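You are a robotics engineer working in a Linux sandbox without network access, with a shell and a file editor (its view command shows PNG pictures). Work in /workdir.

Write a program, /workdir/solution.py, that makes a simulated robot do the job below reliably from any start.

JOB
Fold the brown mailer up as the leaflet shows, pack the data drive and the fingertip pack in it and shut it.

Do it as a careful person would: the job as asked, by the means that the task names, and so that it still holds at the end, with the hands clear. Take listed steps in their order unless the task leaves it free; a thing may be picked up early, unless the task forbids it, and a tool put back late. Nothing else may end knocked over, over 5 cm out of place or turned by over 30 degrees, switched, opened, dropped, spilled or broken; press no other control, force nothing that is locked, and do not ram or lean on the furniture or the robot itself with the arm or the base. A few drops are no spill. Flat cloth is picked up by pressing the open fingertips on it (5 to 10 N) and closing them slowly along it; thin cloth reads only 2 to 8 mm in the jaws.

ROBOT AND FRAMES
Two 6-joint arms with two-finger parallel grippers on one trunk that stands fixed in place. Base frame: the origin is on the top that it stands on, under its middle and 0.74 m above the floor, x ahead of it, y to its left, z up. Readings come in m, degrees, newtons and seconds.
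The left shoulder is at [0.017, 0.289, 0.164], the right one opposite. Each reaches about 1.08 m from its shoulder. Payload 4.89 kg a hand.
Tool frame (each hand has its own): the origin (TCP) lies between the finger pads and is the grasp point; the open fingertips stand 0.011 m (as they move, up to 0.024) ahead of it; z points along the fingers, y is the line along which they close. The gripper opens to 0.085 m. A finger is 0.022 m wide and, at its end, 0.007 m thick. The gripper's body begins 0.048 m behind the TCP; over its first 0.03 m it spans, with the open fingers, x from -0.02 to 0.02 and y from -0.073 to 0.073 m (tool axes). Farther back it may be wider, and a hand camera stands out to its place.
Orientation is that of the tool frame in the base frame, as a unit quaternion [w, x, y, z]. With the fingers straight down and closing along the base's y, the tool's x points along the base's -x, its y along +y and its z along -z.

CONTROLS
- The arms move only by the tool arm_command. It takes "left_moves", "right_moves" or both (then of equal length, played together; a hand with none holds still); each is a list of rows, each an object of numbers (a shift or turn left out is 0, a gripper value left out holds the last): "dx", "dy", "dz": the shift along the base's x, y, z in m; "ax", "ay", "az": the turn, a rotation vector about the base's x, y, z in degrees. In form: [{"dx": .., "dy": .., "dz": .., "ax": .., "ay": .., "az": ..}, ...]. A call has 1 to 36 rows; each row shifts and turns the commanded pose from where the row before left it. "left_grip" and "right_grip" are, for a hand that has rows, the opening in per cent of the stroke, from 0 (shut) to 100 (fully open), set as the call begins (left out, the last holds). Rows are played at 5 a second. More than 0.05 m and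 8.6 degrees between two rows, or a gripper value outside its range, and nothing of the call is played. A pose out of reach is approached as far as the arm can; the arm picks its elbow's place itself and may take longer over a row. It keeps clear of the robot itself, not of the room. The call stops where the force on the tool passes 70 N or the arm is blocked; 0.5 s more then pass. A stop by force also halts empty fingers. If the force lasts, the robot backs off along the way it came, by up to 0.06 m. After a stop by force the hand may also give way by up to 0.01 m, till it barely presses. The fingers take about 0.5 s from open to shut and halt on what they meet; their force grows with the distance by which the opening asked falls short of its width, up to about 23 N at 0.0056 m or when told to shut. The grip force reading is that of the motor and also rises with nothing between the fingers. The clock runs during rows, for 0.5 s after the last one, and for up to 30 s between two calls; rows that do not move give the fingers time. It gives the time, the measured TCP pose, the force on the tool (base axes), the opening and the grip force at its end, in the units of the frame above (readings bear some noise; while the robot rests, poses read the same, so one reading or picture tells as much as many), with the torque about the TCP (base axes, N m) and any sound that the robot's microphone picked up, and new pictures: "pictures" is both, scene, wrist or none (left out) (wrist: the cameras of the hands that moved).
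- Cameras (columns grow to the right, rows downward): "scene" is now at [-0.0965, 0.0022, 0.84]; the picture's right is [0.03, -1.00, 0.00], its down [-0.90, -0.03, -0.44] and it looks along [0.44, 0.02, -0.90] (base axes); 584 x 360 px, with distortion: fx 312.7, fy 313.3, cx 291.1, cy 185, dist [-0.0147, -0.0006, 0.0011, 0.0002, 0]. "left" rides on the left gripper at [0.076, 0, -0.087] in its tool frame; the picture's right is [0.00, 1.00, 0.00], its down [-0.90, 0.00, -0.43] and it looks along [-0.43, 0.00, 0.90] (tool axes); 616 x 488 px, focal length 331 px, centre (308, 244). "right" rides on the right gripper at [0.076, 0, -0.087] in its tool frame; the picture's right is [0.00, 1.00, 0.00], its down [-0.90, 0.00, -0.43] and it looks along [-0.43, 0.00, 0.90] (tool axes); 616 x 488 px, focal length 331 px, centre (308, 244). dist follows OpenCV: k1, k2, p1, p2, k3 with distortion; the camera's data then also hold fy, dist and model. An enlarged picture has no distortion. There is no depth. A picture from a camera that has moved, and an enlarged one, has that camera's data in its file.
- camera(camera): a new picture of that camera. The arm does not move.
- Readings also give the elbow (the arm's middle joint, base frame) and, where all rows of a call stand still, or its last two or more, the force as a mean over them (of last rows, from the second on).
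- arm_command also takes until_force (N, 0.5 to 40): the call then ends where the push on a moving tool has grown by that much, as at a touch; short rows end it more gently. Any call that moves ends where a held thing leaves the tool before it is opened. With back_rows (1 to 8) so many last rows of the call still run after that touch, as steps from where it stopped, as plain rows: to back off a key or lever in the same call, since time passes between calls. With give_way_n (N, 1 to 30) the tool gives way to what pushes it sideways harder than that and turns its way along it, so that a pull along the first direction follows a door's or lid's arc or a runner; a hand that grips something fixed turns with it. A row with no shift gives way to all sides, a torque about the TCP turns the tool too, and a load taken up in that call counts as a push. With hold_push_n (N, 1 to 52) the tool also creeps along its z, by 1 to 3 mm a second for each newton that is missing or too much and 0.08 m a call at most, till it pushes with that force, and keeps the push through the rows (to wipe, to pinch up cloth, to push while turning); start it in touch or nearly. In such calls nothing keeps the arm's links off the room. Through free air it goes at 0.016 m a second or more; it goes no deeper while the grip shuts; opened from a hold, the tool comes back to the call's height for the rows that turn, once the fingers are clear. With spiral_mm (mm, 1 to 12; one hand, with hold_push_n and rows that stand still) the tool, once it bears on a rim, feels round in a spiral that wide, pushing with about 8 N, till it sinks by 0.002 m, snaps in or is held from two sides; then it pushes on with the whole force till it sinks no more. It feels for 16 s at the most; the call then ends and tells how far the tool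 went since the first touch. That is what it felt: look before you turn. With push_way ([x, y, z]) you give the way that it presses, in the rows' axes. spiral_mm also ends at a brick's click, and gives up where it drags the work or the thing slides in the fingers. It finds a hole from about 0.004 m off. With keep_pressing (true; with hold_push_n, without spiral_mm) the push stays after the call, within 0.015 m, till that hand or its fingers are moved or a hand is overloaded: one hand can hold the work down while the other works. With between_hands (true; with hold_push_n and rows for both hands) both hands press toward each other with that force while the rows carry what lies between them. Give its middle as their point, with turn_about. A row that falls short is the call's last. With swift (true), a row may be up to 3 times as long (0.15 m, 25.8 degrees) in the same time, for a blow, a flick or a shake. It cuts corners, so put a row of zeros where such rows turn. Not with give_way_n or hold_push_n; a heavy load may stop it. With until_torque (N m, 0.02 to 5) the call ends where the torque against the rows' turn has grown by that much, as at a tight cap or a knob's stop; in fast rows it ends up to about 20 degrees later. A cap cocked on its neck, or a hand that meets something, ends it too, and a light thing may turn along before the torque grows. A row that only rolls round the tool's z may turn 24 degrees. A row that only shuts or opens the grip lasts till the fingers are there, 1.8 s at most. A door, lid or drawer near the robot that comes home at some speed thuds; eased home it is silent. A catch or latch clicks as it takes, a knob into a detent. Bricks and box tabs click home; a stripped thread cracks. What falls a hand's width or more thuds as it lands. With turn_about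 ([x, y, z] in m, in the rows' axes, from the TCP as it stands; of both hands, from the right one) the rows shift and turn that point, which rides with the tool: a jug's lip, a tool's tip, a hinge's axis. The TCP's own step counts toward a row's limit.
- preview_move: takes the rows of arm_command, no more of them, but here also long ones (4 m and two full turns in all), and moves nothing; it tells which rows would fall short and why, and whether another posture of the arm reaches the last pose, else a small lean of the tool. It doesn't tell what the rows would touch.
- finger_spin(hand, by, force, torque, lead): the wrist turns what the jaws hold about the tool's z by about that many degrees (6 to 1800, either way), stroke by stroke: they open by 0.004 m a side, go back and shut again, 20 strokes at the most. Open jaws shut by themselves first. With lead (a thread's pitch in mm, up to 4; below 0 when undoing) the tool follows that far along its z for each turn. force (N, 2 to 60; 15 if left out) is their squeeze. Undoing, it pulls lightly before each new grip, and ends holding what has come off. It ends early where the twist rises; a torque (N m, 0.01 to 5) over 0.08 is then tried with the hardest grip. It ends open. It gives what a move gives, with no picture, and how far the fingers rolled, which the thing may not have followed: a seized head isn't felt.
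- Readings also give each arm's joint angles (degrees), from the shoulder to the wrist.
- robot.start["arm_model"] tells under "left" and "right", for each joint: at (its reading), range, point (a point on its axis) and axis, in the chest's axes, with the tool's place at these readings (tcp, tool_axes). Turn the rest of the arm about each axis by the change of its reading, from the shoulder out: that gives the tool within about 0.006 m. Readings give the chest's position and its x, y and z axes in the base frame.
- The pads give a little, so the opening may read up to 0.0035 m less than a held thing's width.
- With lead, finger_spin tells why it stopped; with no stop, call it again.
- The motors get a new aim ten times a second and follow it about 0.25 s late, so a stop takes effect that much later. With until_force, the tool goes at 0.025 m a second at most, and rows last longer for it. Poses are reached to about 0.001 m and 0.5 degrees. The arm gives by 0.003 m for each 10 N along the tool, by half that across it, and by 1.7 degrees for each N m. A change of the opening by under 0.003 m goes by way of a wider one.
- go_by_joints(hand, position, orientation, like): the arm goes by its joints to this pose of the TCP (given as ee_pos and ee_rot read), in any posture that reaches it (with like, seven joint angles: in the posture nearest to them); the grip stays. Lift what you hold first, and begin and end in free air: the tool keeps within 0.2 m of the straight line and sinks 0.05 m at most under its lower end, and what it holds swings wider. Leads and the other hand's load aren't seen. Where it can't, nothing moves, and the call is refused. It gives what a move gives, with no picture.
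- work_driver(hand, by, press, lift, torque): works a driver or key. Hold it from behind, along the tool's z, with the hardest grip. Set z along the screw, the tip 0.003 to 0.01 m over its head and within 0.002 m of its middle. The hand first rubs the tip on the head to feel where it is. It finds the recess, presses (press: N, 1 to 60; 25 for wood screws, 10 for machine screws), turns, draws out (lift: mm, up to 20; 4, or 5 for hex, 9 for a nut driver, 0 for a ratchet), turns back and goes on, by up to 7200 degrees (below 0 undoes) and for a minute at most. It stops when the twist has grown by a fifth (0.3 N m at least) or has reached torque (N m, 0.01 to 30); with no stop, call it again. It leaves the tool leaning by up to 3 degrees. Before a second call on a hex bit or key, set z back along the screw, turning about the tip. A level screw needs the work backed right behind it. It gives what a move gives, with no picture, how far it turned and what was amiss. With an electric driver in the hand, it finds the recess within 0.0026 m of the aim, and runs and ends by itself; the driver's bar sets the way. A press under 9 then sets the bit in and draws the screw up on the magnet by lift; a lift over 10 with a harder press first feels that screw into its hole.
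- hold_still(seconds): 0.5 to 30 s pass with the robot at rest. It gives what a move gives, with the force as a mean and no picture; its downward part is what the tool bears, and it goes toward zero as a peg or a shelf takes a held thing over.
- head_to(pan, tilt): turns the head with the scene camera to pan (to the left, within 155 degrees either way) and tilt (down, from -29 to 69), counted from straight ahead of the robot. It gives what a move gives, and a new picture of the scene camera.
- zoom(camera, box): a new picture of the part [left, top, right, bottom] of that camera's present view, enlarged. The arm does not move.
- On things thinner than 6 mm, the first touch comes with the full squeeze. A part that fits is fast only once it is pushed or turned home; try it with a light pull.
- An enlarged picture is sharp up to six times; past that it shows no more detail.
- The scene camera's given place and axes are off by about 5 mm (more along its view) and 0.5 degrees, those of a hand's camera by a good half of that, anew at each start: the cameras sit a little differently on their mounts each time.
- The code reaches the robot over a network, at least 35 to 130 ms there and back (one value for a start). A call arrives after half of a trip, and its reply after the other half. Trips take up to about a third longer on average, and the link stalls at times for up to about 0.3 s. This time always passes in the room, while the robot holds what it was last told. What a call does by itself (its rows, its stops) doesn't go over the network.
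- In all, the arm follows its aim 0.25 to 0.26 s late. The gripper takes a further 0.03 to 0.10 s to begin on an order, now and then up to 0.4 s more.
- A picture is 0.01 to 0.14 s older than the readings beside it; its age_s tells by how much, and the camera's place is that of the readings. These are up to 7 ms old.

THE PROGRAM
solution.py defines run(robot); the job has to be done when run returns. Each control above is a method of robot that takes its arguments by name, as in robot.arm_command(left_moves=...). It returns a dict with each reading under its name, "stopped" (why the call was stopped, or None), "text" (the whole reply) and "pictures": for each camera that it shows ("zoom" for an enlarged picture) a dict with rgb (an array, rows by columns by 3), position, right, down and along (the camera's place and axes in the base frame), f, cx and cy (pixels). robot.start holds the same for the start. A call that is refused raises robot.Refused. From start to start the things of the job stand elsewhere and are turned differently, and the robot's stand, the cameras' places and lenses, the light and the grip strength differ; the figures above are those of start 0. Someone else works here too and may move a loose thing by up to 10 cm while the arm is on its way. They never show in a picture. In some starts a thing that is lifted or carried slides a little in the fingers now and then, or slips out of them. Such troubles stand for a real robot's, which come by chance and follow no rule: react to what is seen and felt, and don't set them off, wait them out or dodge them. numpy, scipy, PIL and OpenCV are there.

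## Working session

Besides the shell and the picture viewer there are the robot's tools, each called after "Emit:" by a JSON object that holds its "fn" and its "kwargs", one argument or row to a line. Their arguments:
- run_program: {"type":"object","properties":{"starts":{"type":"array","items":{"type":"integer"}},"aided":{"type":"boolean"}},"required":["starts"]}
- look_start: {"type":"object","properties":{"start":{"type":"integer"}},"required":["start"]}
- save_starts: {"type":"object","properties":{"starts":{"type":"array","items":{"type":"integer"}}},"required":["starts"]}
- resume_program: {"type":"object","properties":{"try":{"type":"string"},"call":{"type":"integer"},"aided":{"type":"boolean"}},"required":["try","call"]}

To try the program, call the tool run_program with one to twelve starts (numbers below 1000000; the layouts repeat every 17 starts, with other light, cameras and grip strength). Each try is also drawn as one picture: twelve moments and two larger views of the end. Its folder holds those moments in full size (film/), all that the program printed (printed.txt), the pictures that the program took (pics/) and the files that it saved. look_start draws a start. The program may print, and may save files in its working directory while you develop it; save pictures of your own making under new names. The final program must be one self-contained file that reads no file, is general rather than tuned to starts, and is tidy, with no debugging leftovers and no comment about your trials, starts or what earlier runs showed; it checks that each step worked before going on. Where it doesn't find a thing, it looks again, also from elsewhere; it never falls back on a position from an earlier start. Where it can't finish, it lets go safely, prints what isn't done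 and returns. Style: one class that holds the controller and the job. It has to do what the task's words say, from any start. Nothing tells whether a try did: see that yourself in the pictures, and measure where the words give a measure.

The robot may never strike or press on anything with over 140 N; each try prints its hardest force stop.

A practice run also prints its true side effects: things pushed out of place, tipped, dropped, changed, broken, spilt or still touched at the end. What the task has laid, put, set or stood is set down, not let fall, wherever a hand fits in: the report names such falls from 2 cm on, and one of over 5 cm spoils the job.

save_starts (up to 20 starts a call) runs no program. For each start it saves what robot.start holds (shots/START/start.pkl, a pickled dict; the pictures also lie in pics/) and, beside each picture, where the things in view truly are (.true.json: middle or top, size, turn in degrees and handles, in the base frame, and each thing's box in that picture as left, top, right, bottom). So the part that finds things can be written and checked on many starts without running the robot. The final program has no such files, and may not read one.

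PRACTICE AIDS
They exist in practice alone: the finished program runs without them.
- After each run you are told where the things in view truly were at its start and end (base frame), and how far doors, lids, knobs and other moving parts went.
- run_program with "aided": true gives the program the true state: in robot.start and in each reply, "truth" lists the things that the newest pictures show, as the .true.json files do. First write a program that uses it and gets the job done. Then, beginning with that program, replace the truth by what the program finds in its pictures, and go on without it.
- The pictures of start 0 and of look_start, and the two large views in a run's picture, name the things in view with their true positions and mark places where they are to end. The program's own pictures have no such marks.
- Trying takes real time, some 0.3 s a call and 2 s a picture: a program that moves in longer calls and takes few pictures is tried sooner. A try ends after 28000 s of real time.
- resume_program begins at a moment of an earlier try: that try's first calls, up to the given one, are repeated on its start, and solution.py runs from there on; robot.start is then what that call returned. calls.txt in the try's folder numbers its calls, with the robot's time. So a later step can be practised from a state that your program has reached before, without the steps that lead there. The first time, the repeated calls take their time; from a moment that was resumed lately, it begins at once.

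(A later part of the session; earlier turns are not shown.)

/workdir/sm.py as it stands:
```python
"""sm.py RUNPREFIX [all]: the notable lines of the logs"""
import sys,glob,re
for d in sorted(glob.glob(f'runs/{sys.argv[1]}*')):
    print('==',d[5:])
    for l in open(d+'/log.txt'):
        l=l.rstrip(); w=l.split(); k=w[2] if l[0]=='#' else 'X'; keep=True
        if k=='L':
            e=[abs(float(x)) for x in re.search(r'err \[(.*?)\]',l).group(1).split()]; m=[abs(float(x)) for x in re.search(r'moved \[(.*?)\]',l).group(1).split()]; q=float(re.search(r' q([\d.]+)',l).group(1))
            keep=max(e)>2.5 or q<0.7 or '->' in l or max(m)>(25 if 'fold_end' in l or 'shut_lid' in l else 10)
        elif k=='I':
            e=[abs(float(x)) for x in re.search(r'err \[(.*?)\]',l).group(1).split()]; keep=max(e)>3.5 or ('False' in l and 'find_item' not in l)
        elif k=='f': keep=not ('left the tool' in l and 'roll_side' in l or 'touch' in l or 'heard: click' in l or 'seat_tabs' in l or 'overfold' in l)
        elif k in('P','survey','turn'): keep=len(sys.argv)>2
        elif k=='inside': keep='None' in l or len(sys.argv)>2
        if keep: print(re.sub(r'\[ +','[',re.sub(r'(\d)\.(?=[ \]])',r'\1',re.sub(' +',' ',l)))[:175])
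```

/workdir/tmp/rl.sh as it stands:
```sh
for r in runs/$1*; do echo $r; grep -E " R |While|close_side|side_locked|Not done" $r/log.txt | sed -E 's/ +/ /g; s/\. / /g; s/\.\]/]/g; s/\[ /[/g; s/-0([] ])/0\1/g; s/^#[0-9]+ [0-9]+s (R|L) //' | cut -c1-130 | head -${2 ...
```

Emit:
{"fn": "run_program", "kwargs": {
  "starts": [119,121,122,124,125,132,133,134],
  "aided": true
}}

```text
start 119: the program ran to its end; ended at 718 s after 319 calls; force stops 0; side effects: none; picture: runs/048_start119/film.png
truly, at the start (base frame, m): brown mailer middle [0.309, -0.043, 0.002], turned 115.0 degrees; data drive middle [0.298, -0.397, 0.008], turned 86.0 degrees; brown mailer inside top [0.305, -0.045, 0.003], turned 115.0 degrees; fingertip pack middle [0.193, 0.295, 0.01], turned -58.0 degrees; brown mailer front wall middle [0.397, -0.001, 0.002], turned to 0.0 degrees (shut 90.0, open 0.0); brown mailer right front ear middle [0.338, 0.12, 0.002], turned to -0.0 degrees (shut 90.0, open 0.0); brown mailer left front ear middle [0.454, -0.124, 0.002], turned to -0.0 degrees (shut 90.0, open 0.0); brown mailer left inner wall middle [0.398, -0.232, 0.002], turned to 0.0 degrees (shut 90.0, open 0.0); brown mailer left wall top middle [0.383, -0.201, 0.002], turned to 0.0 degrees (shut 90.0, open 0.0); brown mailer right outer wall middle [0.249, 0.083, 0.002], turned to 0.0 degrees (shut 90.0, open 0.0); brown mailer left outer wall middle [0.368, -0.17, 0.002], turned to 0.0 degrees (shut 90.0, open 0.0); brown mailer right wall top middle [0.234, 0.115, 0.002], turned to 0.0 degrees (shut 90.0, open 0.0); brown mailer right inner wall middle [0.219, 0.146, 0.002], turned to 0.0 degrees (shut 90.0, open 0.0); brown mailer left back ear middle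 [0.279, -0.206, 0.002], turned to 0.0 degrees (shut 90.0, open 0.0)
truly, at the end (base frame, m): brown mailer middle [0.357, -0.002, 0.002], turned 90.0 degrees; brown mailer left wall top middle [0.357, -0.107, 0.064], turned to 92.8 degrees (shut 90.0, open 0.0); brown mailer right wall top middle [0.358, 0.103, 0.064], turned to 93.7 degrees (shut 90.0, open 0.0); brown mailer left outer wall middle [0.357, -0.111, 0.033], turned to 89.6 degrees (shut 90.0, open 0.0); brown mailer left lid wing middle [0.358, -0.098, 0.04], turned to 92.8 degrees (shut 90.0, open 0.0); brown mailer left inner wall middle [0.357, -0.104, 0.033], turned to 86.5 degrees (shut 90.0, open 0.0); brown mailer right outer wall middle [0.358, 0.106, 0.033], turned to 89.6 degrees (shut 90.0, open 0.0); brown mailer right lid wing middle [0.359, 0.094, 0.04], turned to 91.1 degrees (shut 90.0, open 0.0); brown mailer right inner wall middle [0.358, 0.099, 0.033], turned to 85.7 degrees (shut 90.0, open 0.0); brown mailer lid middle [0.357, -0.002, 0.064], turned to 89.4 degrees (shut 90.0, open 0.0); brown mailer tuck flap middle [0.421, -0.002, 0.035], turned to 90.1 degrees (shut 90.0, open 0.0); brown mailer front wall middle [0.425, -0.002, 0.033], turned to 88.6 degrees (shut 90.0, open 0.0); brown mailer back wall middle [0.292, -0.002, 0.033], turned to 91.2 degrees (shut 90.0, open 0.0)
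truly, parts that move: brown mailer front wall turns from 90 (shut) to 0 (open) degrees: 0 at the start, 0 to 134.1 on the way, 88.6 at the end; brown mailer right front ear turns from 90 (shut) to 0 (open) degrees: -0 at the start, -0 to 148 on the way, 89.6 at the end; brown mailer left front ear turns from 90 (shut) to 0 (open) degrees: -0 at the start, -5 to 153.4 on the way, 89.6 at the end; brown mailer left inner wall turns from 90 (shut) to 0 (open) degrees: 0 at the start, 0 to 109.3 on the way, 86.5 at the end; brown mailer left wall top turns from 90 (shut) to 0 (open) degrees: 0 at the start, -0.1 to 99.4 on the way, 92.8 at the end; brown mailer right outer wall turns from 90 (shut) to 0 (open) degrees: 0 at the start, -0.6 to 90.4 on the way, 89.6 at the end; brown mailer left outer wall turns from 90 (shut) to 0 (open) degrees: 0 at the start, -2.9 to 90.4 on the way, 89.6 at the end; brown mailer right wall top turns from 90 (shut) to 0 (open) degrees: 0 at the start, 0 to 98.5 on the way, 93.7 at the end

start 121: the program ran to its end; ended at 766 s after 344 calls; force stops 0; side effects: none; picture: runs/048_start121/film.png
truly, at the start (base frame, m): brown mailer middle [0.278, -0.135, 0.002], turned 64.0 degrees; brown mailer inside top [0.274, -0.133, 0.003], turned 64.0 degrees; fingertip pack middle [0.318, 0.262, 0.01], turned 113.0 degrees; brown mailer right front ear middle [0.424, -0.056, 0.002], turned to -0.0 degrees (shut 90.0, open 0.0); brown mailer right inner wall middle [0.369, 0.053, 0.002], turned to 0.0 degrees (shut 90.0, open 0.0); brown mailer right wall top middle [0.354, 0.022, 0.002], turned to 0.0 degrees (shut 90.0, open 0.0); brown mailer right outer wall middle [0.339, -0.009, 0.002], turned to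 0.0 degrees (shut 90.0, open 0.0); brown mailer front wall middle [0.366, -0.178, 0.002], turned to 0.0 degrees (shut 90.0, open 0.0); piece of cord middle [0.034, -0.684, 0.003]
truly, at the end (base frame, m): brown mailer middle [0.371, 0.001, 0.002], turned 89.0 degrees; brown mailer right wall top middle [0.372, 0.106, 0.064], turned to 92.9 degrees (shut 90.0, open 0.0); brown mailer left wall top middle [0.37, -0.105, 0.064], turned to 93.6 degrees (shut 90.0, open 0.0); brown mailer right outer wall middle [0.372, 0.109, 0.033], turned to 89.6 degrees (shut 90.0, open 0.0); brown mailer left outer wall middle [0.37, -0.108, 0.033], turned to 89.6 degrees (shut 90.0, open 0.0); brown mailer right lid wing middle [0.373, 0.096, 0.04], turned to 93.8 degrees (shut 90.0, open 0.0); brown mailer right inner wall middle [0.372, 0.102, 0.033], turned to 86.5 degrees (shut 90.0, open 0.0); brown mailer left lid wing middle [0.371, -0.095, 0.039], turned to 93.3 degrees (shut 90.0, open 0.0); brown mailer left inner wall middle [0.37, -0.101, 0.033], turned to 85.7 degrees (shut 90.0, open 0.0); brown mailer lid middle [0.371, 0.001, 0.063], turned to 90.1 degrees (shut 90.0, open 0.0); brown mailer tuck flap middle [0.435, 0.0, 0.033], turned to 89.5 degrees (shut 90.0, open 0.0); brown mailer front wall middle [0.438, 0.0, 0.033], turned to 88.5 degrees (shut 90.0, open 0.0); brown mailer back wall middle [0.305, 0.002, 0.033], turned to 91.2 degrees (shut 90.0, open 0.0)
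truly, parts that move: brown mailer right front ear turns from 90 (shut) to 0 (open) degrees: -0 at the start, -0 to 152.4 on the way, 89.6 at the end; brown mailer right inner wall turns from 90 (shut) to 0 (open) degrees: 0 at the start, 0 to 109.3 on the way, 86.5 at the end; brown mailer right wall top turns from 90 (shut) to 0 (open) degrees: 0 at the start, 0 to 99 on the way, 92.9 at the end; brown mailer right outer wall turns from 90 (shut) to 0 (open) degrees: 0 at the start, -0.4 to 90.4 on the way, 89.6 at the end; brown mailer front wall turns from 90 (shut) to 0 (open) degrees: 0 at the start, -0.4 to 133.9 on the way, 88.5 at the end; brown mailer left front ear turns from 90 (shut) to 0 (open) degrees: -0 at the start, -7.3 to 152.7 on the way, 89.6 at the end; brown mailer right back ear turns from 90 (shut) to 0 (open) degrees: 0 at the start, -29 to 148.6 on the way, 89.6 at the end; brown mailer left outer wall turns from 90 (shut) to 0 (open) degrees: 0 at the start, -2.1 to 90.4 on the way, 89.6 at the end

start 122: the program ran to its end; ended at 691 s after 318 calls; force stops 0; side effects: none; picture: runs/048_start122/film.png
truly, at the start (base frame, m): brown mailer middle [0.184, -0.084, 0.002], turned 80.0 degrees; data drive middle [0.236, -0.417, 0.008], turned 20.0 degrees; brown mailer inside top [0.18, -0.083, 0.003], turned 80.0 degrees; fingertip pack middle [0.13, 0.278, 0.01], turned 111.0 degrees; brown mailer right front ear middle [0.303, 0.032, 0.002], turned to -0.0 degrees (shut 90.0, open 0.0); brown mailer front wall middle [0.281, -0.101, 0.002], turned to 0.0 degrees (shut 90.0, open 0.0)
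truly, at the end (base frame, m): brown mailer middle [0.258, 0.0, 0.002], turned 90.0 degrees; brown mailer right wall top middle [0.258, 0.106, 0.065], turned to 87.1 degrees (shut 90.0, open 0.0); brown mailer left wall top middle [0.258, -0.105, 0.064], turned to 93.4 degrees (shut 90.0, open 0.0); brown mailer right outer wall middle [0.258, 0.109, 0.033], turned to 89.6 degrees (shut 90.0, open 0.0); brown mailer right lid wing middle [0.259, 0.096, 0.04], turned to 92.8 degrees (shut 90.0, open 0.0); brown mailer left outer wall middle [0.258, -0.108, 0.033], turned to 89.6 degrees (shut 90.0, open 0.0); brown mailer right inner wall middle [0.258, 0.102, 0.034], turned to 92.3 degrees (shut 90.0, open 0.0); brown mailer left lid wing middle [0.259, -0.095, 0.04], turned to 94.0 degrees (shut 90.0, open 0.0); brown mailer left inner wall middle [0.258, -0.101, 0.033], turned to 85.9 degrees (shut 90.0, open 0.0); brown mailer front wall middle [0.325, 0.0, 0.033], turned to 88.5 degrees (shut 90.0, open 0.0); brown mailer tuck flap middle [0.322, 0.0, 0.034], turned to 89.9 degrees (shut 90.0, open 0.0); brown mailer lid middle [0.258, 0.0, 0.063], turned to 89.7 degrees (shut 90.0, open 0.0)
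truly, parts that move: brown mailer right front ear turns from 90 (shut) to 0 (open) degrees: -0 at the start, -5 to 152.3 on the way, 89.6 at the end; brown mailer front wall turns from 90 (shut) to 0 (open) degrees: 0 at the start, 0 to 134.6 on the way, 88.5 at the end; brown mailer left front ear turns from 90 (shut) to 0 (open) degrees: -0 at the start, -0.5 to 149 on the way, 89.6 at the end; brown mailer right inner wall turns from 90 (shut) to 0 (open) degrees: 0 at the start, 0 to 109.3 on the way, 92.3 at the end; brown mailer right wall top turns from 90 (shut) to 0 (open) degrees: 0 at the start, 0 to 98.9 on the way, 87.1 at the end; brown mailer right outer wall turns from 90 (shut) to 0 (open) degrees: 0 at the start, -2.9 to 90.4 on the way, 89.6 at the end; brown mailer left outer wall turns from 90 (shut) to 0 (open) degrees: 0 at the start, -0.1 to 90.4 on the way, 89.6 at the end; brown mailer left wall top turns from 90 (shut) to 0 (open) degrees: 0 at the start, 0 to 99.1 on the way, 93.4 at the end

start 124: the program ran to its end; ended at 724 s after 320 calls; force stops 0; side effects: none; picture: runs/048_start124/film.png
truly, at the start (base frame, m): brown mailer middle [0.227, 0.051, 0.002], turned 108.0 degrees; data drive middle [0.226, -0.377, 0.008], turned 58.0 degrees; brown mailer inside top [0.223, 0.05, 0.003], turned 108.0 degrees; fingertip pack middle [0.206, 0.379, 0.01], turned 145.0 degrees; brown mailer left front ear middle [0.361, -0.048, 0.002], turned to -0.0 degrees (shut 90.0, open 0.0); brown mailer left inner wall middle [0.291, -0.148, 0.002], turned to 0.0 degrees (shut 90.0, open 0.0); brown mailer left wall top middle [0.281, -0.115, 0.002], turned to 0.0 degrees (shut 90.0, open 0.0); brown mailer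 left outer wall middle [0.27, -0.082, 0.002], turned to 0.0 degrees (shut 90.0, open 0.0)
truly, at the end (base frame, m): brown mailer middle [0.321, -0.003, 0.002], turned 90.0 degrees; brown mailer left wall top middle [0.32, -0.108, 0.065], turned to 88.4 degrees (shut 90.0, open 0.0); brown mailer right wall top middle [0.321, 0.103, 0.064], turned to 94.1 degrees (shut 90.0, open 0.0); brown mailer left outer wall middle [0.32, -0.111, 0.033], turned to 89.6 degrees (shut 90.0, open 0.0); brown mailer right outer wall middle [0.321, 0.106, 0.033], turned to 89.6 degrees (shut 90.0, open 0.0); brown mailer left lid wing middle [0.321, -0.098, 0.04], turned to 92.8 degrees (shut 90.0, open 0.0); brown mailer left inner wall middle [0.32, -0.104, 0.034], turned to 91.0 degrees (shut 90.0, open 0.0); brown mailer right lid wing middle [0.322, 0.094, 0.04], turned to 91.1 degrees (shut 90.0, open 0.0); brown mailer right inner wall middle [0.321, 0.099, 0.033], turned to 85.2 degrees (shut 90.0, open 0.0); brown mailer lid middle [0.32, -0.003, 0.064], turned to 89.7 degrees (shut 90.0, open 0.0); brown mailer tuck flap middle [0.385, -0.003, 0.034], turned to 89.9 degrees (shut 90.0, open 0.0); brown mailer front wall middle [0.388, -0.003, 0.033], turned to 88.2 degrees (shut 90.0, open 0.0); brown mailer back wall middle [0.255, -0.002, 0.033], turned to 91.2 degrees (shut 90.0, open 0.0)
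truly, parts that move: brown mailer left front ear turns from 90 (shut) to 0 (open) degrees: -0 at the start, -5.5 to 150 on the way, 89.6 at the end; brown mailer left inner wall turns from 90 (shut) to 0 (open) degrees: 0 at the start, 0 to 109.5 on the way, 91 at the end; brown mailer left wall top turns from 90 (shut) to 0 (open) degrees: 0 at the start, -0.1 to 98.9 on the way, 88.4 at the end; brown mailer left outer wall turns from 90 (shut) to 0 (open) degrees: 0 at the start, -2.6 to 90.4 on the way, 89.6 at the end; brown mailer front wall turns from 90 (shut) to 0 (open) degrees: 0 at the start, 0 to 134.4 on the way, 88.2 at the end; brown mailer right front ear turns from 90 (shut) to 0 (open) degrees: -0 at the start, -0.3 to 151 on the way, 89.6 at the end; brown mailer right outer wall turns from 90 (shut) to 0 (open) degrees: 0 at the start, -0.4 to 90.4 on the way, 89.6 at the end; brown mailer left back ear turns from 90 (shut) to 0 (open) degrees: 0 at the start, -28.8 to 146.7 on the way, 89.6 at the end

start 125: the program ran to its end; ended at 711 s after 319 calls; force stops 0; side effects: none; picture: runs/048_start125/film.png
truly, at the start (base frame, m): brown mailer middle [0.261, -0.047, 0.002], turned 70.0 degrees; brown mailer inside top [0.258, -0.045, 0.003], turned 70.0 degrees; fingertip pack middle [0.162, 0.283, 0.01], turned -114.0 degrees; brown mailer right front ear middle [0.399, 0.046, 0.002], turned to -0.0 degrees (shut 90.0, open 0.0); brown mailer front wall middle [0.353, -0.081, 0.002], turned to 0.0 degrees (shut 90.0, open 0.0); brown mailer right wall top middle [0.322, 0.117, 0.002], turned to 0.0 degrees (shut 90.0, open 0.0); brown mailer right inner wall middle [0.334, 0.149, 0.002], turned to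 0.0 degrees (shut 90.0, open 0.0); brown mailer right outer wall middle [0.31, 0.085, 0.002], turned to 0.0 degrees (shut 90.0, open 0.0)
truly, at the end (base frame, m): brown mailer middle [0.324, 0.006, 0.002], turned 91.0 degrees; brown mailer right wall top middle [0.323, 0.111, 0.065], turned to 90.2 degrees (shut 90.0, open 0.0); brown mailer left wall top middle [0.325, -0.099, 0.065], turned to 88.4 degrees (shut 90.0, open 0.0); brown mailer right outer wall middle [0.323, 0.115, 0.033], turned to 89.6 degrees (shut 90.0, open 0.0); brown mailer right lid wing middle [0.324, 0.102, 0.04], turned to 92.2 degrees (shut 90.0, open 0.0); brown mailer right inner wall middle [0.323, 0.108, 0.033], turned to 89.1 degrees (shut 90.0, open 0.0); brown mailer left outer wall middle [0.325, -0.102, 0.033], turned to 89.6 degrees (shut 90.0, open 0.0); brown mailer left lid wing middle [0.326, -0.09, 0.04], turned to 92.8 degrees (shut 90.0, open 0.0); brown mailer left inner wall middle [0.325, -0.095, 0.034], turned to 90.9 degrees (shut 90.0, open 0.0); brown mailer lid middle [0.323, 0.006, 0.063], turned to 89.8 degrees (shut 90.0, open 0.0); brown mailer tuck flap middle [0.388, 0.007, 0.034], turned to 89.8 degrees (shut 90.0, open 0.0); brown mailer front wall middle [0.391, 0.007, 0.033], turned to 88.5 degrees (shut 90.0, open 0.0); brown mailer back wall middle [0.258, 0.005, 0.033], turned to 91.2 degrees (shut 90.0, open 0.0)
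truly, parts that move: brown mailer right front ear turns from 90 (shut) to 0 (open) degrees: -0 at the start, -6.9 to 152 on the way, 89.6 at the end; brown mailer front wall turns from 90 (shut) to 0 (open) degrees: 0 at the start, 0 to 134.2 on the way, 88.5 at the end; brown mailer right wall top turns from 90 (shut) to 0 (open) degrees: 0 at the start, -0.1 to 99.2 on the way, 90.2 at the end; brown mailer right inner wall turns from 90 (shut) to 0 (open) degrees: 0 at the start, 0 to 109.2 on the way, 89.1 at the end; brown mailer right outer wall turns from 90 (shut) to 0 (open) degrees: 0 at the start, -3.2 to 90.4 on the way, 89.6 at the end; brown mailer left front ear turns from 90 (shut) to 0 (open) degrees: -0 at the start, -0 to 152.8 on the way, 89.6 at the end; brown mailer right back ear turns from 90 (shut) to 0 (open) degrees: 0 at the start, -27.8 to 145.5 on the way, 89.6 at the end; brown mailer left outer wall turns from 90 (shut) to 0 (open) degrees: 0 at the start, -1.3 to 90.4 on the way, 89.6 at the end

start 132: the program ran to its end; ended at 698 s after 316 calls; force stops 0; side effects: none; picture: runs/048_start132/film.png
truly, at the start (base frame, m): brown mailer middle [0.251, -0.004, 0.002], turned 70.0 degrees; data drive middle [0.196, -0.36, 0.008], turned -24.0 degrees; brown mailer inside top [0.247, -0.003, 0.003], turned 70.0 degrees; fingertip pack middle [0.233, 0.412, 0.01], turned -20.0 degrees; brown mailer right inner wall middle [0.322, 0.192, 0.002], turned to 0.0 degrees (shut 90.0, open 0.0); brown mailer right front ear middle [0.387, 0.09, 0.002], turned to -0.0 degrees (shut 90.0, open 0.0); brown mailer right wall top middle [0.31, 0.16, 0.002], turned to 0.0 degrees (shut 90.0, open 0.0); brown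 mailer right outer wall middle [0.298, 0.127, 0.002], turned to 0.0 degrees (shut 90.0, open 0.0); brown mailer front wall middle [0.343, -0.038, 0.002], turned to 0.0 degrees (shut 90.0, open 0.0); brown mailer left front ear middle [0.296, -0.164, 0.002], turned to -0.0 degrees (shut 90.0, open 0.0); brown mailer right back ear middle [0.205, 0.155, 0.002], turned to 0.0 degrees (shut 90.0, open 0.0)
truly, at the end (base frame, m): brown mailer middle [0.316, -0.003, 0.002], turned 89.0 degrees; brown mailer left wall top middle [0.315, -0.108, 0.064], turned to 93.3 degrees (shut 90.0, open 0.0); brown mailer right wall top middle [0.318, 0.102, 0.065], turned to 87.9 degrees (shut 90.0, open 0.0); brown mailer left outer wall middle [0.315, -0.111, 0.033], turned to 89.6 degrees (shut 90.0, open 0.0); brown mailer right outer wall middle [0.318, 0.106, 0.033], turned to 89.6 degrees (shut 90.0, open 0.0); brown mailer left lid wing middle [0.316, -0.099, 0.039], turned to 92.3 degrees (shut 90.0, open 0.0); brown mailer left inner wall middle [0.315, -0.104, 0.033], turned to 86.1 degrees (shut 90.0, open 0.0); brown mailer right lid wing middle [0.318, 0.093, 0.039], turned to 92.5 degrees (shut 90.0, open 0.0); brown mailer right inner wall middle [0.318, 0.099, 0.034], turned to 91.4 degrees (shut 90.0, open 0.0); brown mailer lid middle [0.316, -0.003, 0.063], turned to 90.2 degrees (shut 90.0, open 0.0); brown mailer front wall middle [0.384, -0.004, 0.033], turned to 88.5 degrees (shut 90.0, open 0.0); brown mailer tuck flap middle [0.38, -0.004, 0.033], turned to 89.4 degrees (shut 90.0, open 0.0); brown mailer back wall middle [0.25, -0.002, 0.033], turned to 91.2 degrees (shut 90.0, open 0.0)
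truly, parts that move: brown mailer right inner wall turns from 90 (shut) to 0 (open) degrees: 0 at the start, 0 to 110 on the way, 91.4 at the end; brown mailer right front ear turns from 90 (shut) to 0 (open) degrees: -0 at the start, -3 to 153.4 on the way, 89.6 at the end; brown mailer right wall top turns from 90 (shut) to 0 (open) degrees: 0 at the start, 0 to 99.4 on the way, 87.9 at the end; brown mailer right outer wall turns from 90 (shut) to 0 (open) degrees: 0 at the start, -2.7 to 90.4 on the way, 89.6 at the end; brown mailer front wall turns from 90 (shut) to 0 (open) degrees: 0 at the start, -0.4 to 134.1 on the way, 88.5 at the end; brown mailer left front ear turns from 90 (shut) to 0 (open) degrees: -0 at the start, -0 to 151.8 on the way, 89.6 at the end; brown mailer right back ear turns from 90 (shut) to 0 (open) degrees: 0 at the start, -36.6 to 146.7 on the way, 89.6 at the end; brown mailer left outer wall turns from 90 (shut) to 0 (open) degrees: 0 at the start, -1 to 90.4 on the way, 89.6 at the end

start 133: the program ran to its end; ended at 675 s after 318 calls; force stops 0; side effects: none; picture: runs/048_start133/film.png
truly, at the start (base frame, m): brown mailer middle [0.258, 0.024, 0.002], turned 106.0 degrees; data drive middle [0.272, -0.331, 0.008], turned 65.0 degrees; brown mailer inside top [0.254, 0.023, 0.003], turned 106.0 degrees; fingertip pack middle [0.284, 0.338, 0.01], turned -145.0 degrees; brown mailer right front ear middle [0.315, 0.18, 0.002], turned to -0.0 degrees (shut 90.0, open 0.0); brown mailer left front ear middle [0.388, -0.079, 0.002], turned to -0.0 degrees (shut 90.0, open 0.0); brown mailer front wall middle [0.352, 0.051, 0.002], turned to 0.0 degrees (shut 90.0, open 0.0); brown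 mailer left inner wall middle [0.315, -0.177, 0.002], turned to 0.0 degrees (shut 90.0, open 0.0); brown mailer left wall top middle [0.306, -0.144, 0.002], turned to 0.0 degrees (shut 90.0, open 0.0); brown mailer left outer wall middle [0.296, -0.111, 0.002], turned to 0.0 degrees (shut 90.0, open 0.0); brown mailer right outer wall middle [0.22, 0.159, 0.002], turned to 0.0 degrees (shut 90.0, open 0.0); brown mailer right wall top middle [0.211, 0.193, 0.002], turned to 0.0 degrees (shut 90.0, open 0.0); brown mailer right inner wall middle [0.202, 0.226, 0.002], turned to 0.0 degrees (shut 90.0, open 0.0)
truly, at the end (base frame, m): brown mailer middle [0.309, 0.003, 0.002], turned 90.0 degrees; brown mailer right wall top middle [0.309, 0.108, 0.065], turned to 85.0 degrees (shut 90.0, open 0.0); brown mailer left wall top middle [0.309, -0.102, 0.064], turned to 91.1 degrees (shut 90.0, open 0.0); brown mailer right outer wall middle [0.309, 0.112, 0.033], turned to 89.6 degrees (shut 90.0, open 0.0); brown mailer right lid wing middle [0.31, 0.099, 0.04], turned to 93.2 degrees (shut 90.0, open 0.0); brown mailer right inner wall middle [0.309, 0.104, 0.034], turned to 94.3 degrees (shut 90.0, open 0.0); brown mailer left outer wall middle [0.309, -0.105, 0.033], turned to 89.6 degrees (shut 90.0, open 0.0); brown mailer left lid wing middle [0.31, -0.093, 0.04], turned to 92.1 degrees (shut 90.0, open 0.0); brown mailer left inner wall middle [0.309, -0.098, 0.033], turned to 88.3 degrees (shut 90.0, open 0.0); brown mailer lid middle [0.309, 0.003, 0.064], turned to 89.5 degrees (shut 90.0, open 0.0); brown mailer tuck flap middle [0.373, 0.003, 0.035], turned to 90.1 degrees (shut 90.0, open 0.0); brown mailer front wall middle [0.377, 0.003, 0.033], turned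 to 88.2 degrees (shut 90.0, open 0.0); brown mailer back wall middle [0.243, 0.003, 0.033], turned to 91.2 degrees (shut 90.0, open 0.0)
truly, parts that move: brown mailer right front ear turns from 90 (shut) to 0 (open) degrees: -0 at the start, -0.5 to 154.6 on the way, 89.6 at the end; brown mailer left front ear turns from 90 (shut) to 0 (open) degrees: -0 at the start, -4.9 to 150 on the way, 89.6 at the end; brown mailer front wall turns from 90 (shut) to 0 (open) degrees: 0 at the start, 0 to 134.7 on the way, 88.2 at the end; brown mailer left inner wall turns from 90 (shut) to 0 (open) degrees: 0 at the start, 0 to 108.8 on the way, 88.3 at the end; brown mailer left wall top turns from 90 (shut) to 0 (open) degrees: 0 at the start, -0.1 to 99.1 on the way, 91.1 at the end; brown mailer left outer wall turns from 90 (shut) to 0 (open) degrees: 0 at the start, -2.2 to 90.4 on the way, 89.6 at the end; brown mailer right outer wall turns from 90 (shut) to 0 (open) degrees: 0 at the start, -1.1 to 90.4 on the way, 89.6 at the end; brown mailer right wall top turns from 90 (shut) to 0 (open) degrees: 0 at the start, 0 to 99.1 on the way, 85 at the end

start 134: the program ran to its end; ended at 966 s after 444 calls; force stops 0; side effects: none; picture: runs/048_start134/film.png
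truly, at the start (base frame, m): brown mailer middle [0.281, 0.009, 0.002], turned 118.0 degrees; data drive middle [0.227, -0.351, 0.008], turned 53.0 degrees; brown mailer inside top [0.277, 0.007, 0.003], turned 118.0 degrees; fingertip pack middle [0.2, 0.316, 0.01], turned -92.0 degrees; brown mailer left inner wall middle [0.378, -0.176, 0.002], turned to 0.0 degrees (shut 90.0, open 0.0); brown mailer left wall top middle [0.362, -0.146, 0.002], turned to 0.0 degrees (shut 90.0, open 0.0); brown mailer left front ear middle [0.429, -0.065, 0.002], turned to -0.0 degrees (shut 90.0, open 0.0); brown mailer left outer wall middle [0.346, -0.115, 0.002], turned to 0.0 degrees (shut 90.0, open 0.0)
truly, at the end (base frame, m): brown mailer middle [0.337, 0.02, 0.002], turned 88.0 degrees; data drive middle [0.333, -0.015, 0.011], turned -3.0 degrees; brown mailer inside top [0.333, 0.02, 0.003], turned 88.0 degrees; fingertip pack middle [0.333, 0.058, 0.013], turned -3.0 degrees; brown mailer right lid wing middle [0.298, 0.117, 0.131], turned to 92.1 degrees (shut 90.0, open 0.0); brown mailer right wall top middle [0.34, 0.125, 0.064], turned to 91.1 degrees (shut 90.0, open 0.0); brown mailer left lid wing middle [0.293, -0.076, 0.131], turned to 90.4 degrees (shut 90.0, open 0.0); brown mailer right outer wall middle [0.34, 0.129, 0.033], turned to 89.6 degrees (shut 90.0, open 0.0); brown mailer right inner wall middle [0.34, 0.121, 0.033], turned to 88.3 degrees (shut 90.0, open 0.0); brown mailer left wall top middle [0.335, -0.085, 0.065], turned to 90.2 degrees (shut 90.0, open 0.0); brown mailer tuck flap middle [0.297, 0.021, 0.207], turned to 62.5 degrees (shut 90.0, open 0.0); brown mailer left outer wall middle [0.335, -0.088, 0.033], turned to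 89.6 degrees (shut 90.0, open 0.0); brown mailer left inner wall middle [0.335, -0.081, 0.033], turned to 89.2 degrees (shut 90.0, open 0.0); brown mailer lid middle [0.272, 0.022, 0.129], turned to -1.1 degrees (shut 90.0, open 0.0); brown mailer front wall middle [0.405, 0.018, 0.033], turned to 88.3 degrees (shut 90.0, open 0.0); brown mailer back wall middle [0.272, 0.022, 0.033], turned to 91.2 degrees (shut 90.0, open 0.0)
truly, parts that move: brown mailer left inner wall turns from 90 (shut) to 0 (open) degrees: 0 at the start, 0 to 108.5 on the way, 89.2 at the end; brown mailer left wall top turns from 90 (shut) to 0 (open) degrees: 0 at the start, 0 to 98.9 on the way, 90.2 at the end; brown mailer left front ear turns from 90 (shut) to 0 (open) degrees: -0 at the start, -5.8 to 150.2 on the way, 89.6 at the end; brown mailer left outer wall turns from 90 (shut) to 0 (open) degrees: 0 at the start, -2.6 to 90.4 on the way, 89.6 at the end; brown mailer right front ear turns from 90 (shut) to 0 (open) degrees: -0 at the start, -0 to 151.5 on the way, 89.6 at the end; brown mailer front wall turns from 90 (shut) to 0 (open) degrees: 0 at the start, -0.7 to 133.8 on the way, 88.3 at the end; brown mailer left back ear turns from 90 (shut) to 0 (open) degrees: 0 at the start, -31.5 to 146.1 on the way, 89.6 at the end; brown mailer right outer wall turns from 90 (shut) to 0 (open) degrees: 0 at the start, -0.5 to 90.4 on the way, 89.6 at the end
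```

```bash
cd /workdir; python sm.py 048 | grep -v -E "transfer (data|fing)|tuck_in:.*left the tool| I |squeeze calls [78]|squeeze_side.*left the tool" | sed -n '1,/048_start134\|start134/p' | cut -c1-150; sed -n '/fold_wing/,$p' runs/048_start134/log.txt | sed -E 's/ +/ /g; s/\. / /g; s/\.\]/]/g; s/\[ /[/g; s/-0([] ])/0\1/g' | cut -c1-170 | head -60
```

```text
== 048_start119
#44 101s grip 30.4
#80 194s L close_side:1502 [354 -1 50] moved [1 -0 -0] err [-2 1 -0] q0.67 fe-90 be-89 BW76
The mailer is folded, packed and shut.
#319 717s end cpu 80
== 048_start121
#48 114s grip 20.0
#112 276s squeeze calls 9
While packing the fingertip pack: the fingertip pack is not where it was
#232 537s inside fing None (array([337., 269., 10]), 138.0, 0)
#324 727s f push_on:1598 r[2 1 4] g42 stopped in row 14 (right hand): the held thing left the tool
The mailer is folded, packed and shut.
#344 766s end cpu 70
== 048_start122
#45 103s grip 32.0
#64 149s L close_side:1497 [253 2 -50] moved [-1 2 -0] err [-2 -1 -0] q0.68
The mailer is folded, packed and shut.
#318 690s end cpu 68
== 048_start124
#44 107s grip 16.8
#80 203s L close_side:1502 [305 0 50] moved [1 0 -0] err [-0 0 -0] q0.81 fe-88 be-83 BW73 BW->71
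The mailer is folded, packed and shut.
#320 723s end cpu 69
== 048_start125
#44 108s grip 15.9
The mailer is folded, packed and shut.
#319 711s end cpu 74
== 048_start132
#44 102s grip 36.1
#63 150s L close_side:1497 [304 -1 -50] moved [0 -1 -0] err [-1 -1 -0] q0.69 BW79
The mailer is folded, packed and shut.
#316 698s end cpu 76
== 048_start133
#44 99s grip 24.8
#80 192s L close_side:1502 [307 -0 50] moved [1 1 -0] err [-1 -0 0] q0.89 fe-88 be-83 BW73 BW->72
The mailer is folded, packed and shut.
#318 675s end cpu 66
== 048_start134
#299 663s L fold_wing:1546 [350 0 0] moved [6 -1 0] err [-1 -1 0] q0.96 W+93
#302 663s L square_up:1397 [350 0 0] moved [0 0 0] err [-1 -1 0] q0.95 
#304 670s L hold_tuck:1526 [350 0 0] moved [0 0 0] err [-1 -1 0] q0.93 lid1
#307 678s L hold_tuck:1528 [353 0 0] moved [4 0 0] err [-1 -1 0] q0.92 lid4
#321 706s L fold_wing:1546 [359 1 1] moved [6 0 0] err [0 -1 0] q0.96 W-91
#324 706s L square_up:1397 [359 1 1] moved [0 0 0] err [0 -1 0] q0.96 
#326 714s L hold_tuck:1526 [358 1 1] moved [0 0 0] err [-1 -1 0] q0.94 lid1
#329 720s L hold_tuck:1528 [360 2 1] moved [2 0 0] err [-1 0 0] q0.96 lid4
#336 736s L shut_lid:1568 [368 0 1] moved [7 -1 0] err [0 -1 0] q0.96 tuck60 lid1 BW91
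#340 742s L tuck_in:1603 [368 0 1] moved [0 0 0] err [0 -1 0] q0.96 
#343 749s P push_on:1598 off [0 1 0] lid14 tuck97 FW88 BW91 W+92 W-91 [-1 0 0] [0 0 5]
#349 759s P push_on:1598 off [11 0 -3] lid8 tuck129 FW88 BW91 W+92 W-91 [-2 0 2] [1 0 2]
#351 763s P push_on:1598 off [17 -1 -4] lid2 tuck72 FW88 BW91 W+92 W-91 [-1 0 0] [0 0 1]
#353 766s P tuck_in:1617 off [17 -1 -4] lid2 tuck72 FW88 BW91 W+92 W-91 [0 1 0] [0 0 0]
#358 774s P shut_lid:1576 off [17 -1 -4] lid-3 FW88 BW91 W+92 [0 -1 0] [1 0 1]
#366 793s L shut_lid:1583 [348 10 0] moved [-18 10 -1] err [0 -1 0] q0.86 tuck57/0 lid->0 tuck->0
While shutting the lid: the lid does not stay shut
#369 793s L shut_lid:1563 [348 10 0] moved [0 0 0] err [0 -1 0] q0.96 tuck->58
#372 793s L square_up:1397 [348 10 0] moved [0 0 0] err [0 -1 0] q0.94 
#376 831s L tuck_in:1603 [348 10 0] moved [0 0 0] err [0 -1 0] q0.96 
#379 838s P push_on:1598 off [1 1 0] lid11 tuck104 FW88 BW91 W+92 W-91 [0 1 0] [0 0 4]
#385 848s P push_on:1598 off [16 -2 -4] lid2 tuck96 FW88 BW91 W+92 W-91 [-2 -1 0] [1 0 2]
#387 852s P push_on:1598 off [16 -2 -4] lid2 tuck74 FW88 BW91 W+92 W-91 [-1 0 0] [0 1 1]
#389 855s P tuck_in:1617 off [16 -2 -4] lid2 tuck74 FW88 BW91 W+92 W-91 [0 0 1] [0 0 0]
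#394 863s P shut_lid:1576 off [16 -2 -4] lid-3 tuck73 FW88 BW91 W+92 W-91 [0 -1 -1] [0 0 0]
#402 883s L shut_lid:1583 [338 20 -2] moved [-9 9 -2] err [-1 0 -1] q0.93 lid->3 tuck->58
While shutting the lid: the lid does not stay shut
#405 883s L shut_lid:1563 [338 20 -2] moved [0 0 0] err [-1 0 -1] q0.93 
#408 883s L square_up:1397 [338 20 -2] moved [0 0 0] err [-1 0 -1] q0.92 
#412 901s L tuck_in:1603 [338 19 -2] moved [0 0 0] err [-1 -1 -1] q0.95 
#415 908s P push_on:1598 off [1 1 1] lid11 tuck102 FW88 BW91 W+92 W-90 [0 1 0] [-1 0 4]
While shutting the lid: the left arm finds no free way
#421 914s L shut_lid:1563 [338 20 -2] moved [0 0 0] err [-1 0 -1] q0.87 tuck74 lid1
#425 925s L tuck_in:1603 [338 19 -2] moved [0 0 0] err [-1 -1 -1] q0.82 lid0/22
#428 934s P push_on:1598 off [0 2 1] lid-2 tuck100 FW88 BW91 W+92 W-90 [-1 0 0] [1 0 2]
While shutting the lid: the left arm finds no free way
#434 940s L shut_lid:1563 [337 19 -2] moved [-1 0 0] err [0 -1 0] q0.84 
#438 952s L tuck_in:1603 [337 19 -2] moved [0 0 0] err [0 -1 0] q0.79 tuck71/83 lid-1/22
#441 960s P push_on:1598 off [0 1 0] lid-1 tuck70 FW88 BW91 W+92 W-90 [0 0 0] [0 0 0]
While shutting the lid: the left arm finds no free way
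Not done: shutting the lid
#444 966s end cpu 150
```

View /workdir/runs/048_start134/film.png

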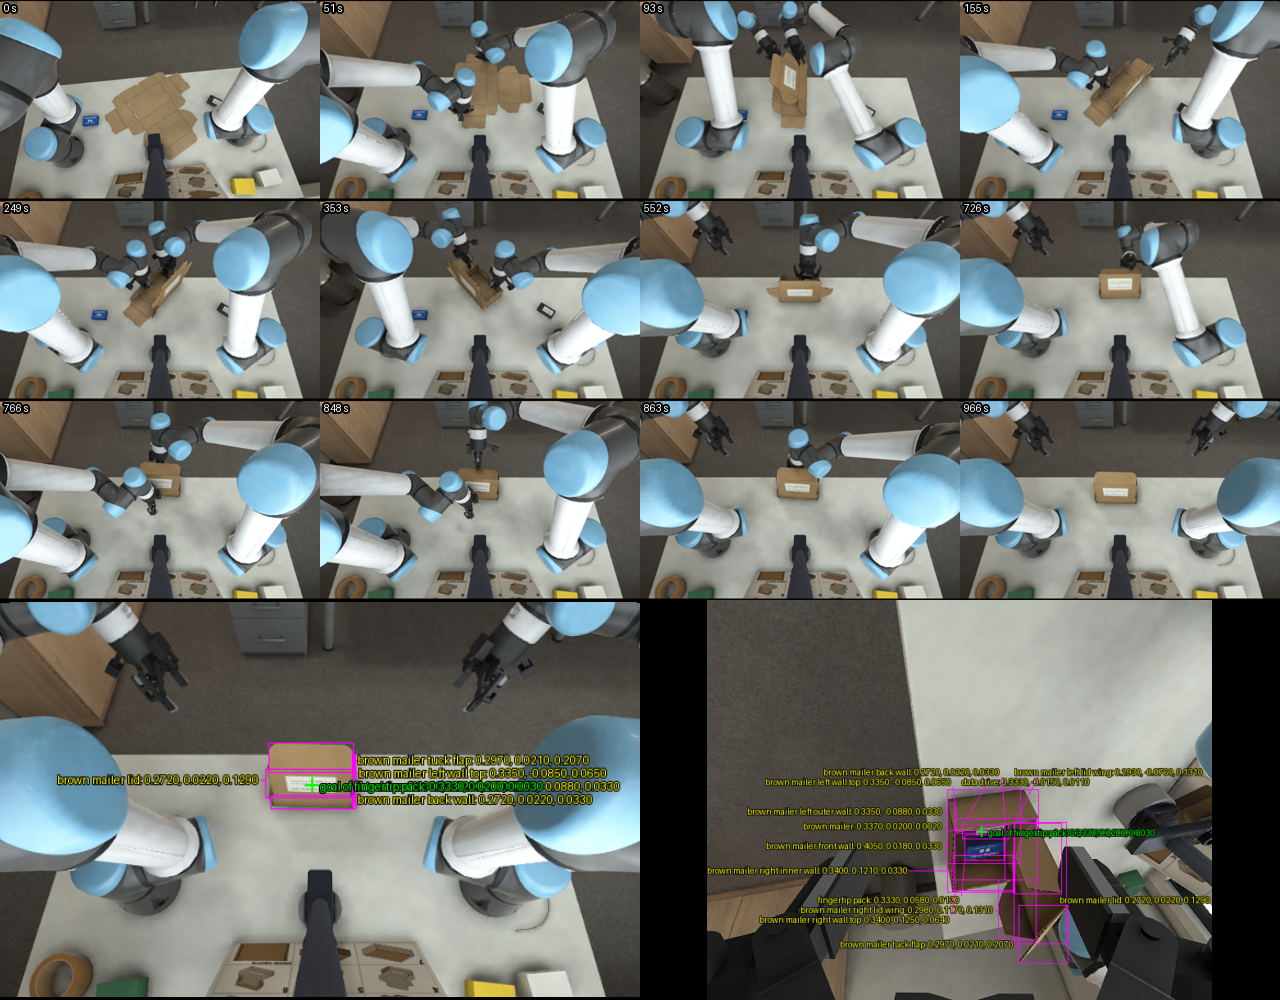

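```bash
cd /workdir; for r in runs/04[3458]*; do s=${r##*start}; echo -n "$s/$((s%17)): "; grep -E "L shut_lid|P push_on" $r/log.txt | head -3 | sed -E 's/.*L shut_lid:[0-9]+ \[ *([0-9]+).*err \[([^]]*)\].* q[0-9.]+(.*)/x\1 e[\2]\3 |/; s/.*off +\[([^]]*)\] (lid[-0-9]+)? ?(tuck[0-9]+)?.*\] +\[([^]]*)\]$/o[\1] \2 \3 F[\4] |/' | tr '\n' ' ' | sed -E 's/ +/ /g; s/\.//g; s/\[ /[/g; s/-0([] ])/0\1/g; s/BW91//' | cut -c1-140; echo; done | grep lid
```

```text
40/6: x309 e[-1 -1 0] tuck59  | o[1 1 0] lid26 tuck92 F[0 1 2] | o[5 1 -1] lid46 tuck110 F[3 -1 3] | 
41/7: x304 e[0 -2 0] tuck58  | o[0 2 0] lid25 tuck92 F[0 -1 3] | o[3 2 -1] lid43 tuck110 F[3 0 3] | 
42/8: x306 e[-1 0 0] tuck58  | o[1 0 0] lid27 tuck92 F[0 1 4] | o[3 0 0] lid44 tuck112 F[3 0 3] | 
44/10: x306 e[0 0 0] tuck58 lid5 BW90 | o[0 0 0] lid26 tuck96 F[0 -1 3] | o[5 0 0] lid43 tuck112 F[2 0 3] | 
47/13: x311 e[-1 -1 0] tuck57  | o[1 1 0] lid26 tuck93 F[1 0 3] | o[4 1 0] lid44 tuck109 F[2 0 3] | 
48/14: x303 e[-1 -1 0] tuck57  | o[1 1 0] lid28 tuck94 F[1 1 3] | o[1 1 0] lid45 tuck110 F[2 1 4] | 
49/15: x357 e[0 -1 0] tuck58  | o[0 1 0] lid27 tuck92 F[1 0 2] | o[2 1 0] lid47 tuck107 F[3 0 2] | 
53/2: x347 e[-1 -1 0] tuck58  | o[1 1 0] lid25 tuck93 F[0 2 3] | o[5 1 0] lid44 tuck111 F[2 1 3] | 
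50/16: x310 e[0 -2 0] tuck59 lid2  | o[0 2 0] lid26 tuck94 F[0 0 3] | o[2 2 0] lid45 tuck112 F[2 0 3] | 
51/0: x363 e[0 0 0] tuck59 lid2  | o[0 0 0] lid24 tuck92 F[3 -1 10] | o[0 0 -1] lid50 tuck103 F[6 -1 5] | 
52/1: x367 e[1 -1 0] tuck59  | o[-1 1 0] lid26 tuck93 F[0 0 3] | o[3 2 -1] lid45 tuck110 F[3 -1 4] | 
55/4: x359 e[0 -1 0] tuck60 lid2 BW90 | o[0 1 0] lid25 tuck93 F[0 0 3] | o[4 1 -1] lid43 tuck109 F[2 0 2] | 
56/5: x310 e[-1 -1 0] tuck59 lid2  | o[1 1 0] lid26 tuck92 F[1 -1 2] | o[2 1 0] lid46 tuck107 F[2 0 3] | 
60/9: x353 e[0 -1 0] tuck56  | o[0 1 0] lid29 tuck90 F[2 0 4] | o[4 1 -1] lid49 tuck110 F[4 0 3] | 
62/11: x258 e[-1 0 1] tuck57  | o[1 0 -1] lid27 tuck93 F[1 0 2] | o[4 0 -1] lid48 tuck112 F[3 0 2] | 
63/12: x356 e[0 0 -1] tuck60 lid1  | o[0 0 1] lid24 tuck92 F[1 0 2] | o[4 1 0] lid42 tuck110 F[3 0 3] | 
103/1: x349 e[0 1 0] tuck58  | o[0 -1 0] lid27 tuck91 F[1 0 4] | o[1 -1 0] lid48 tuck104 F[4 1 3] | 
106/4: x361 e[0 -1 0] tuck59  | o[0 1 0] lid26 tuck92 F[0 0 2] | o[1 1 0] lid45 tuck107 F[3 -1 4] | 
109/7: x309 e[-1 -1 0] tuck58  | o[1 1 0] lid24 tuck91 F[0 -1 4] | o[2 0 -1] lid47 tuck103 F[2 0 3] | 
111/9: x367 e[0 -2 -1] tuck61 lid2 BW89 | o[0 2 1] lid24 tuck93 F[2 -1 7] | o[5 1 0] lid43 tuck112 F[2 0 4] | 
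112/10: x309 e[0 -1 0] tuck59  | o[0 1 0] lid25 tuck94 F[1 1 3] | o[2 1 -1] lid44 tuck114 F[2 -1 3] | 
113/11: x260 e[-2 -1 0] tuck58  | o[2 1 0] lid26 tuck91 F[0 0 3] | o[5 1 -1] lid45 tuck109 F[3 0 4] | 
114/12: x352 e[0 -1 0] tuck57  | o[0 1 0] lid28 tuck92 F[0 1 4] | o[2 1 -1] lid49 tuck106 F[3 0 3] | 
119/0: x351 e[-1 1 0] tuck57  | o[1 -1 0] lid27 tuck92 F[1 0 1] | o[2 -1 0] lid46 tuck107 F[2 0 3] | 
121/2: x366 e[0 0 0] tuck61 lid1  | o[0 0 0] lid24 tuck92 F[2 0 8] | o[2 0 -1] lid51 tuck108 F[4 -2 4] | 
122/3: x253 e[-2 0 0] tuck59  | o[2 0 0] lid25 tuck95 F[0 0 3] | o[4 0 0] lid43 tuck110 F[2 1 3] | 
124/5: x315 e[-1 -1 0] tuck60 lid2  | o[1 1 0] lid25 tuck95 F[1 1 3] | o[4 1 0] lid45 tuck109 F[2 1 4] | 
125/6: x318 e[0 0 0] tuck56  | o[0 0 0] lid28 tuck91 F[1 0 3] | o[2 0 0] lid48 tuck106 F[3 0 4] | 
132/13: x311 e[-1 -1 0] tuck60 lid2 BW90 | o[1 1 0] lid24 tuck92 F[3 0 8] | o[3 1 -1] lid44 tuck108 F[2 -1 4] | 
133/14: x305 e[0 -1 0] tuck59  | o[0 1 0] lid27 tuck92 F[0 0 3] | o[2 1 0] lid48 tuck107 F[3 -1 3] | 
134/15: x368 e[0 -1 0] tuck60 lid1  | o[0 1 0] lid14 tuck97 F[0 0 5] | o[11 0 -3] lid8 tuck129 F[1 0 2] | 
```

```bash
cd /workdir; sed -n '1,/fold_wing/p' runs/048_start134/log.txt | grep -v -E " I |roll_side.*left the|squeeze" | sed -E 's/ +/ /g; s/\. / /g; s/\.\]/]/g; s/\[ /[/g; s/-0([] ])/0\1/g; s/ moved \[0 0 0\]//; s/err \[[^]]*\] //; s/q0.[0-9]+//' | cut -c1-120 | awk '{print}' | grep -v -E "L (hold_front|side_locked)" | head -40; ls runs/048_start134/pics | tail -42 | grep png | tr '\n' ' '
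```

```text
#10 24s survey [280 9 28] edge 438.0
#13 24s L fold_end_walls:1329 [280 8 28]  
#13 24s turn -1 [375 30 90] 41 []
#17 34s L turn_blank:1308 [280 8 28]  
#30 58s L fold_end_walls:1336 [372 28 89] moved [-3 -2 -1]  
#35 66s L fold_end_walls:1355 [373 28 89] moved [1 0 0]  
#44 100s grip 19.0
#47 112s f overfold_back_wall:1375 l[9 -4 2] g4 r[-16 5 20] g0 
#54 131s L fold_end_walls:1366 [356 41 84] moved [-9 11 -6]  be--14 FW74 BW84
#63 147s L close_side:1497 [358 -2 50] moved [3 -2 0]  
#80 193s L close_side:1502 [359 -2 50] moved [1 1 -1]  fe-88 be-83/89 BW74 BW->71
#111 264s f seat_tabs:1475 r[-4 5 20] g0 heard: click, click
#124 288s L close_side:1493 [357 -31 0] moved [2 -1 0]  I-88
#133 306s L close_side:1497 [356 0 -50] moved [1 0 0]  
#150 354s L close_side:1502 [356 -1 -50] moved [0 -1 0]  fe+89 be+88
#170 393s f roll_side:1453 heard: click, click
#174 399s f seat_tabs:1475 l[-4 -5 20] g0 
#187 422s L square_up:1397 [342 0 0] moved [-1 0 0]  I+88
#187 422s transfer data -1 (25, 180, 0, 0) 0 [338 -35 0]
#201 457s f lower:1171 stopped in row 3 (right hand): touch
#204 470s f lower:1171 stopped in row 2 (right hand): touch
While packing the data drive: the data drive caught on something on its way down
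#213 486s L square_up:1397 [334 39 1] moved [-8 39 1]  
#227 509s L square_up:1405 [343 0 0]  
#231 522s inside data None (array([229., -352., 8]), 53.0, 0)
#236 534s transfer data -1 (25, 0, 0, 0) 0 [339 -35 0]
#248 556s f lower:1171 stopped in row 9 (right hand): touch
#254 567s inside data [-2 -36] (array([342., -35., 11]), 0.0, 0)
#257 567s L square_up:1397 [344 -1 0] moved [0 -1 0]  
#257 567s transfer fing 1 (35, 180, -8, 0) 0 [340 34 0]
#271 605s f lower:1171 stopped in row 9 (left hand): touch
#277 621s inside fing [-9 34] (array([337., 34., 13]), 0.0, 0)
#280 621s L square_up:1397 [343 0 0]  
#282 626s L hold_tuck:1526 [343 0 0] moved [0 1 0]  
#285 633s L hold_tuck:1528 [344 0 0] moved [1 0 0]  lid5
#299 663s L fold_wing:1546 [350 0 0] moved [6 -1 0]  W+93
451_left.png 452_right.png 453_zoom.png 454_left.png 455_right.png 456_zoom.png 459_left.png 460_zoom.png 463_scene.png 467_left.png 468_right.png 469_zoom.png 472_left.png 473_zoom.png 476_scene.png 480_left.png 481_right.png 482_zoom.png 485_left.png 486_zoom.png 489_scene.png 
```

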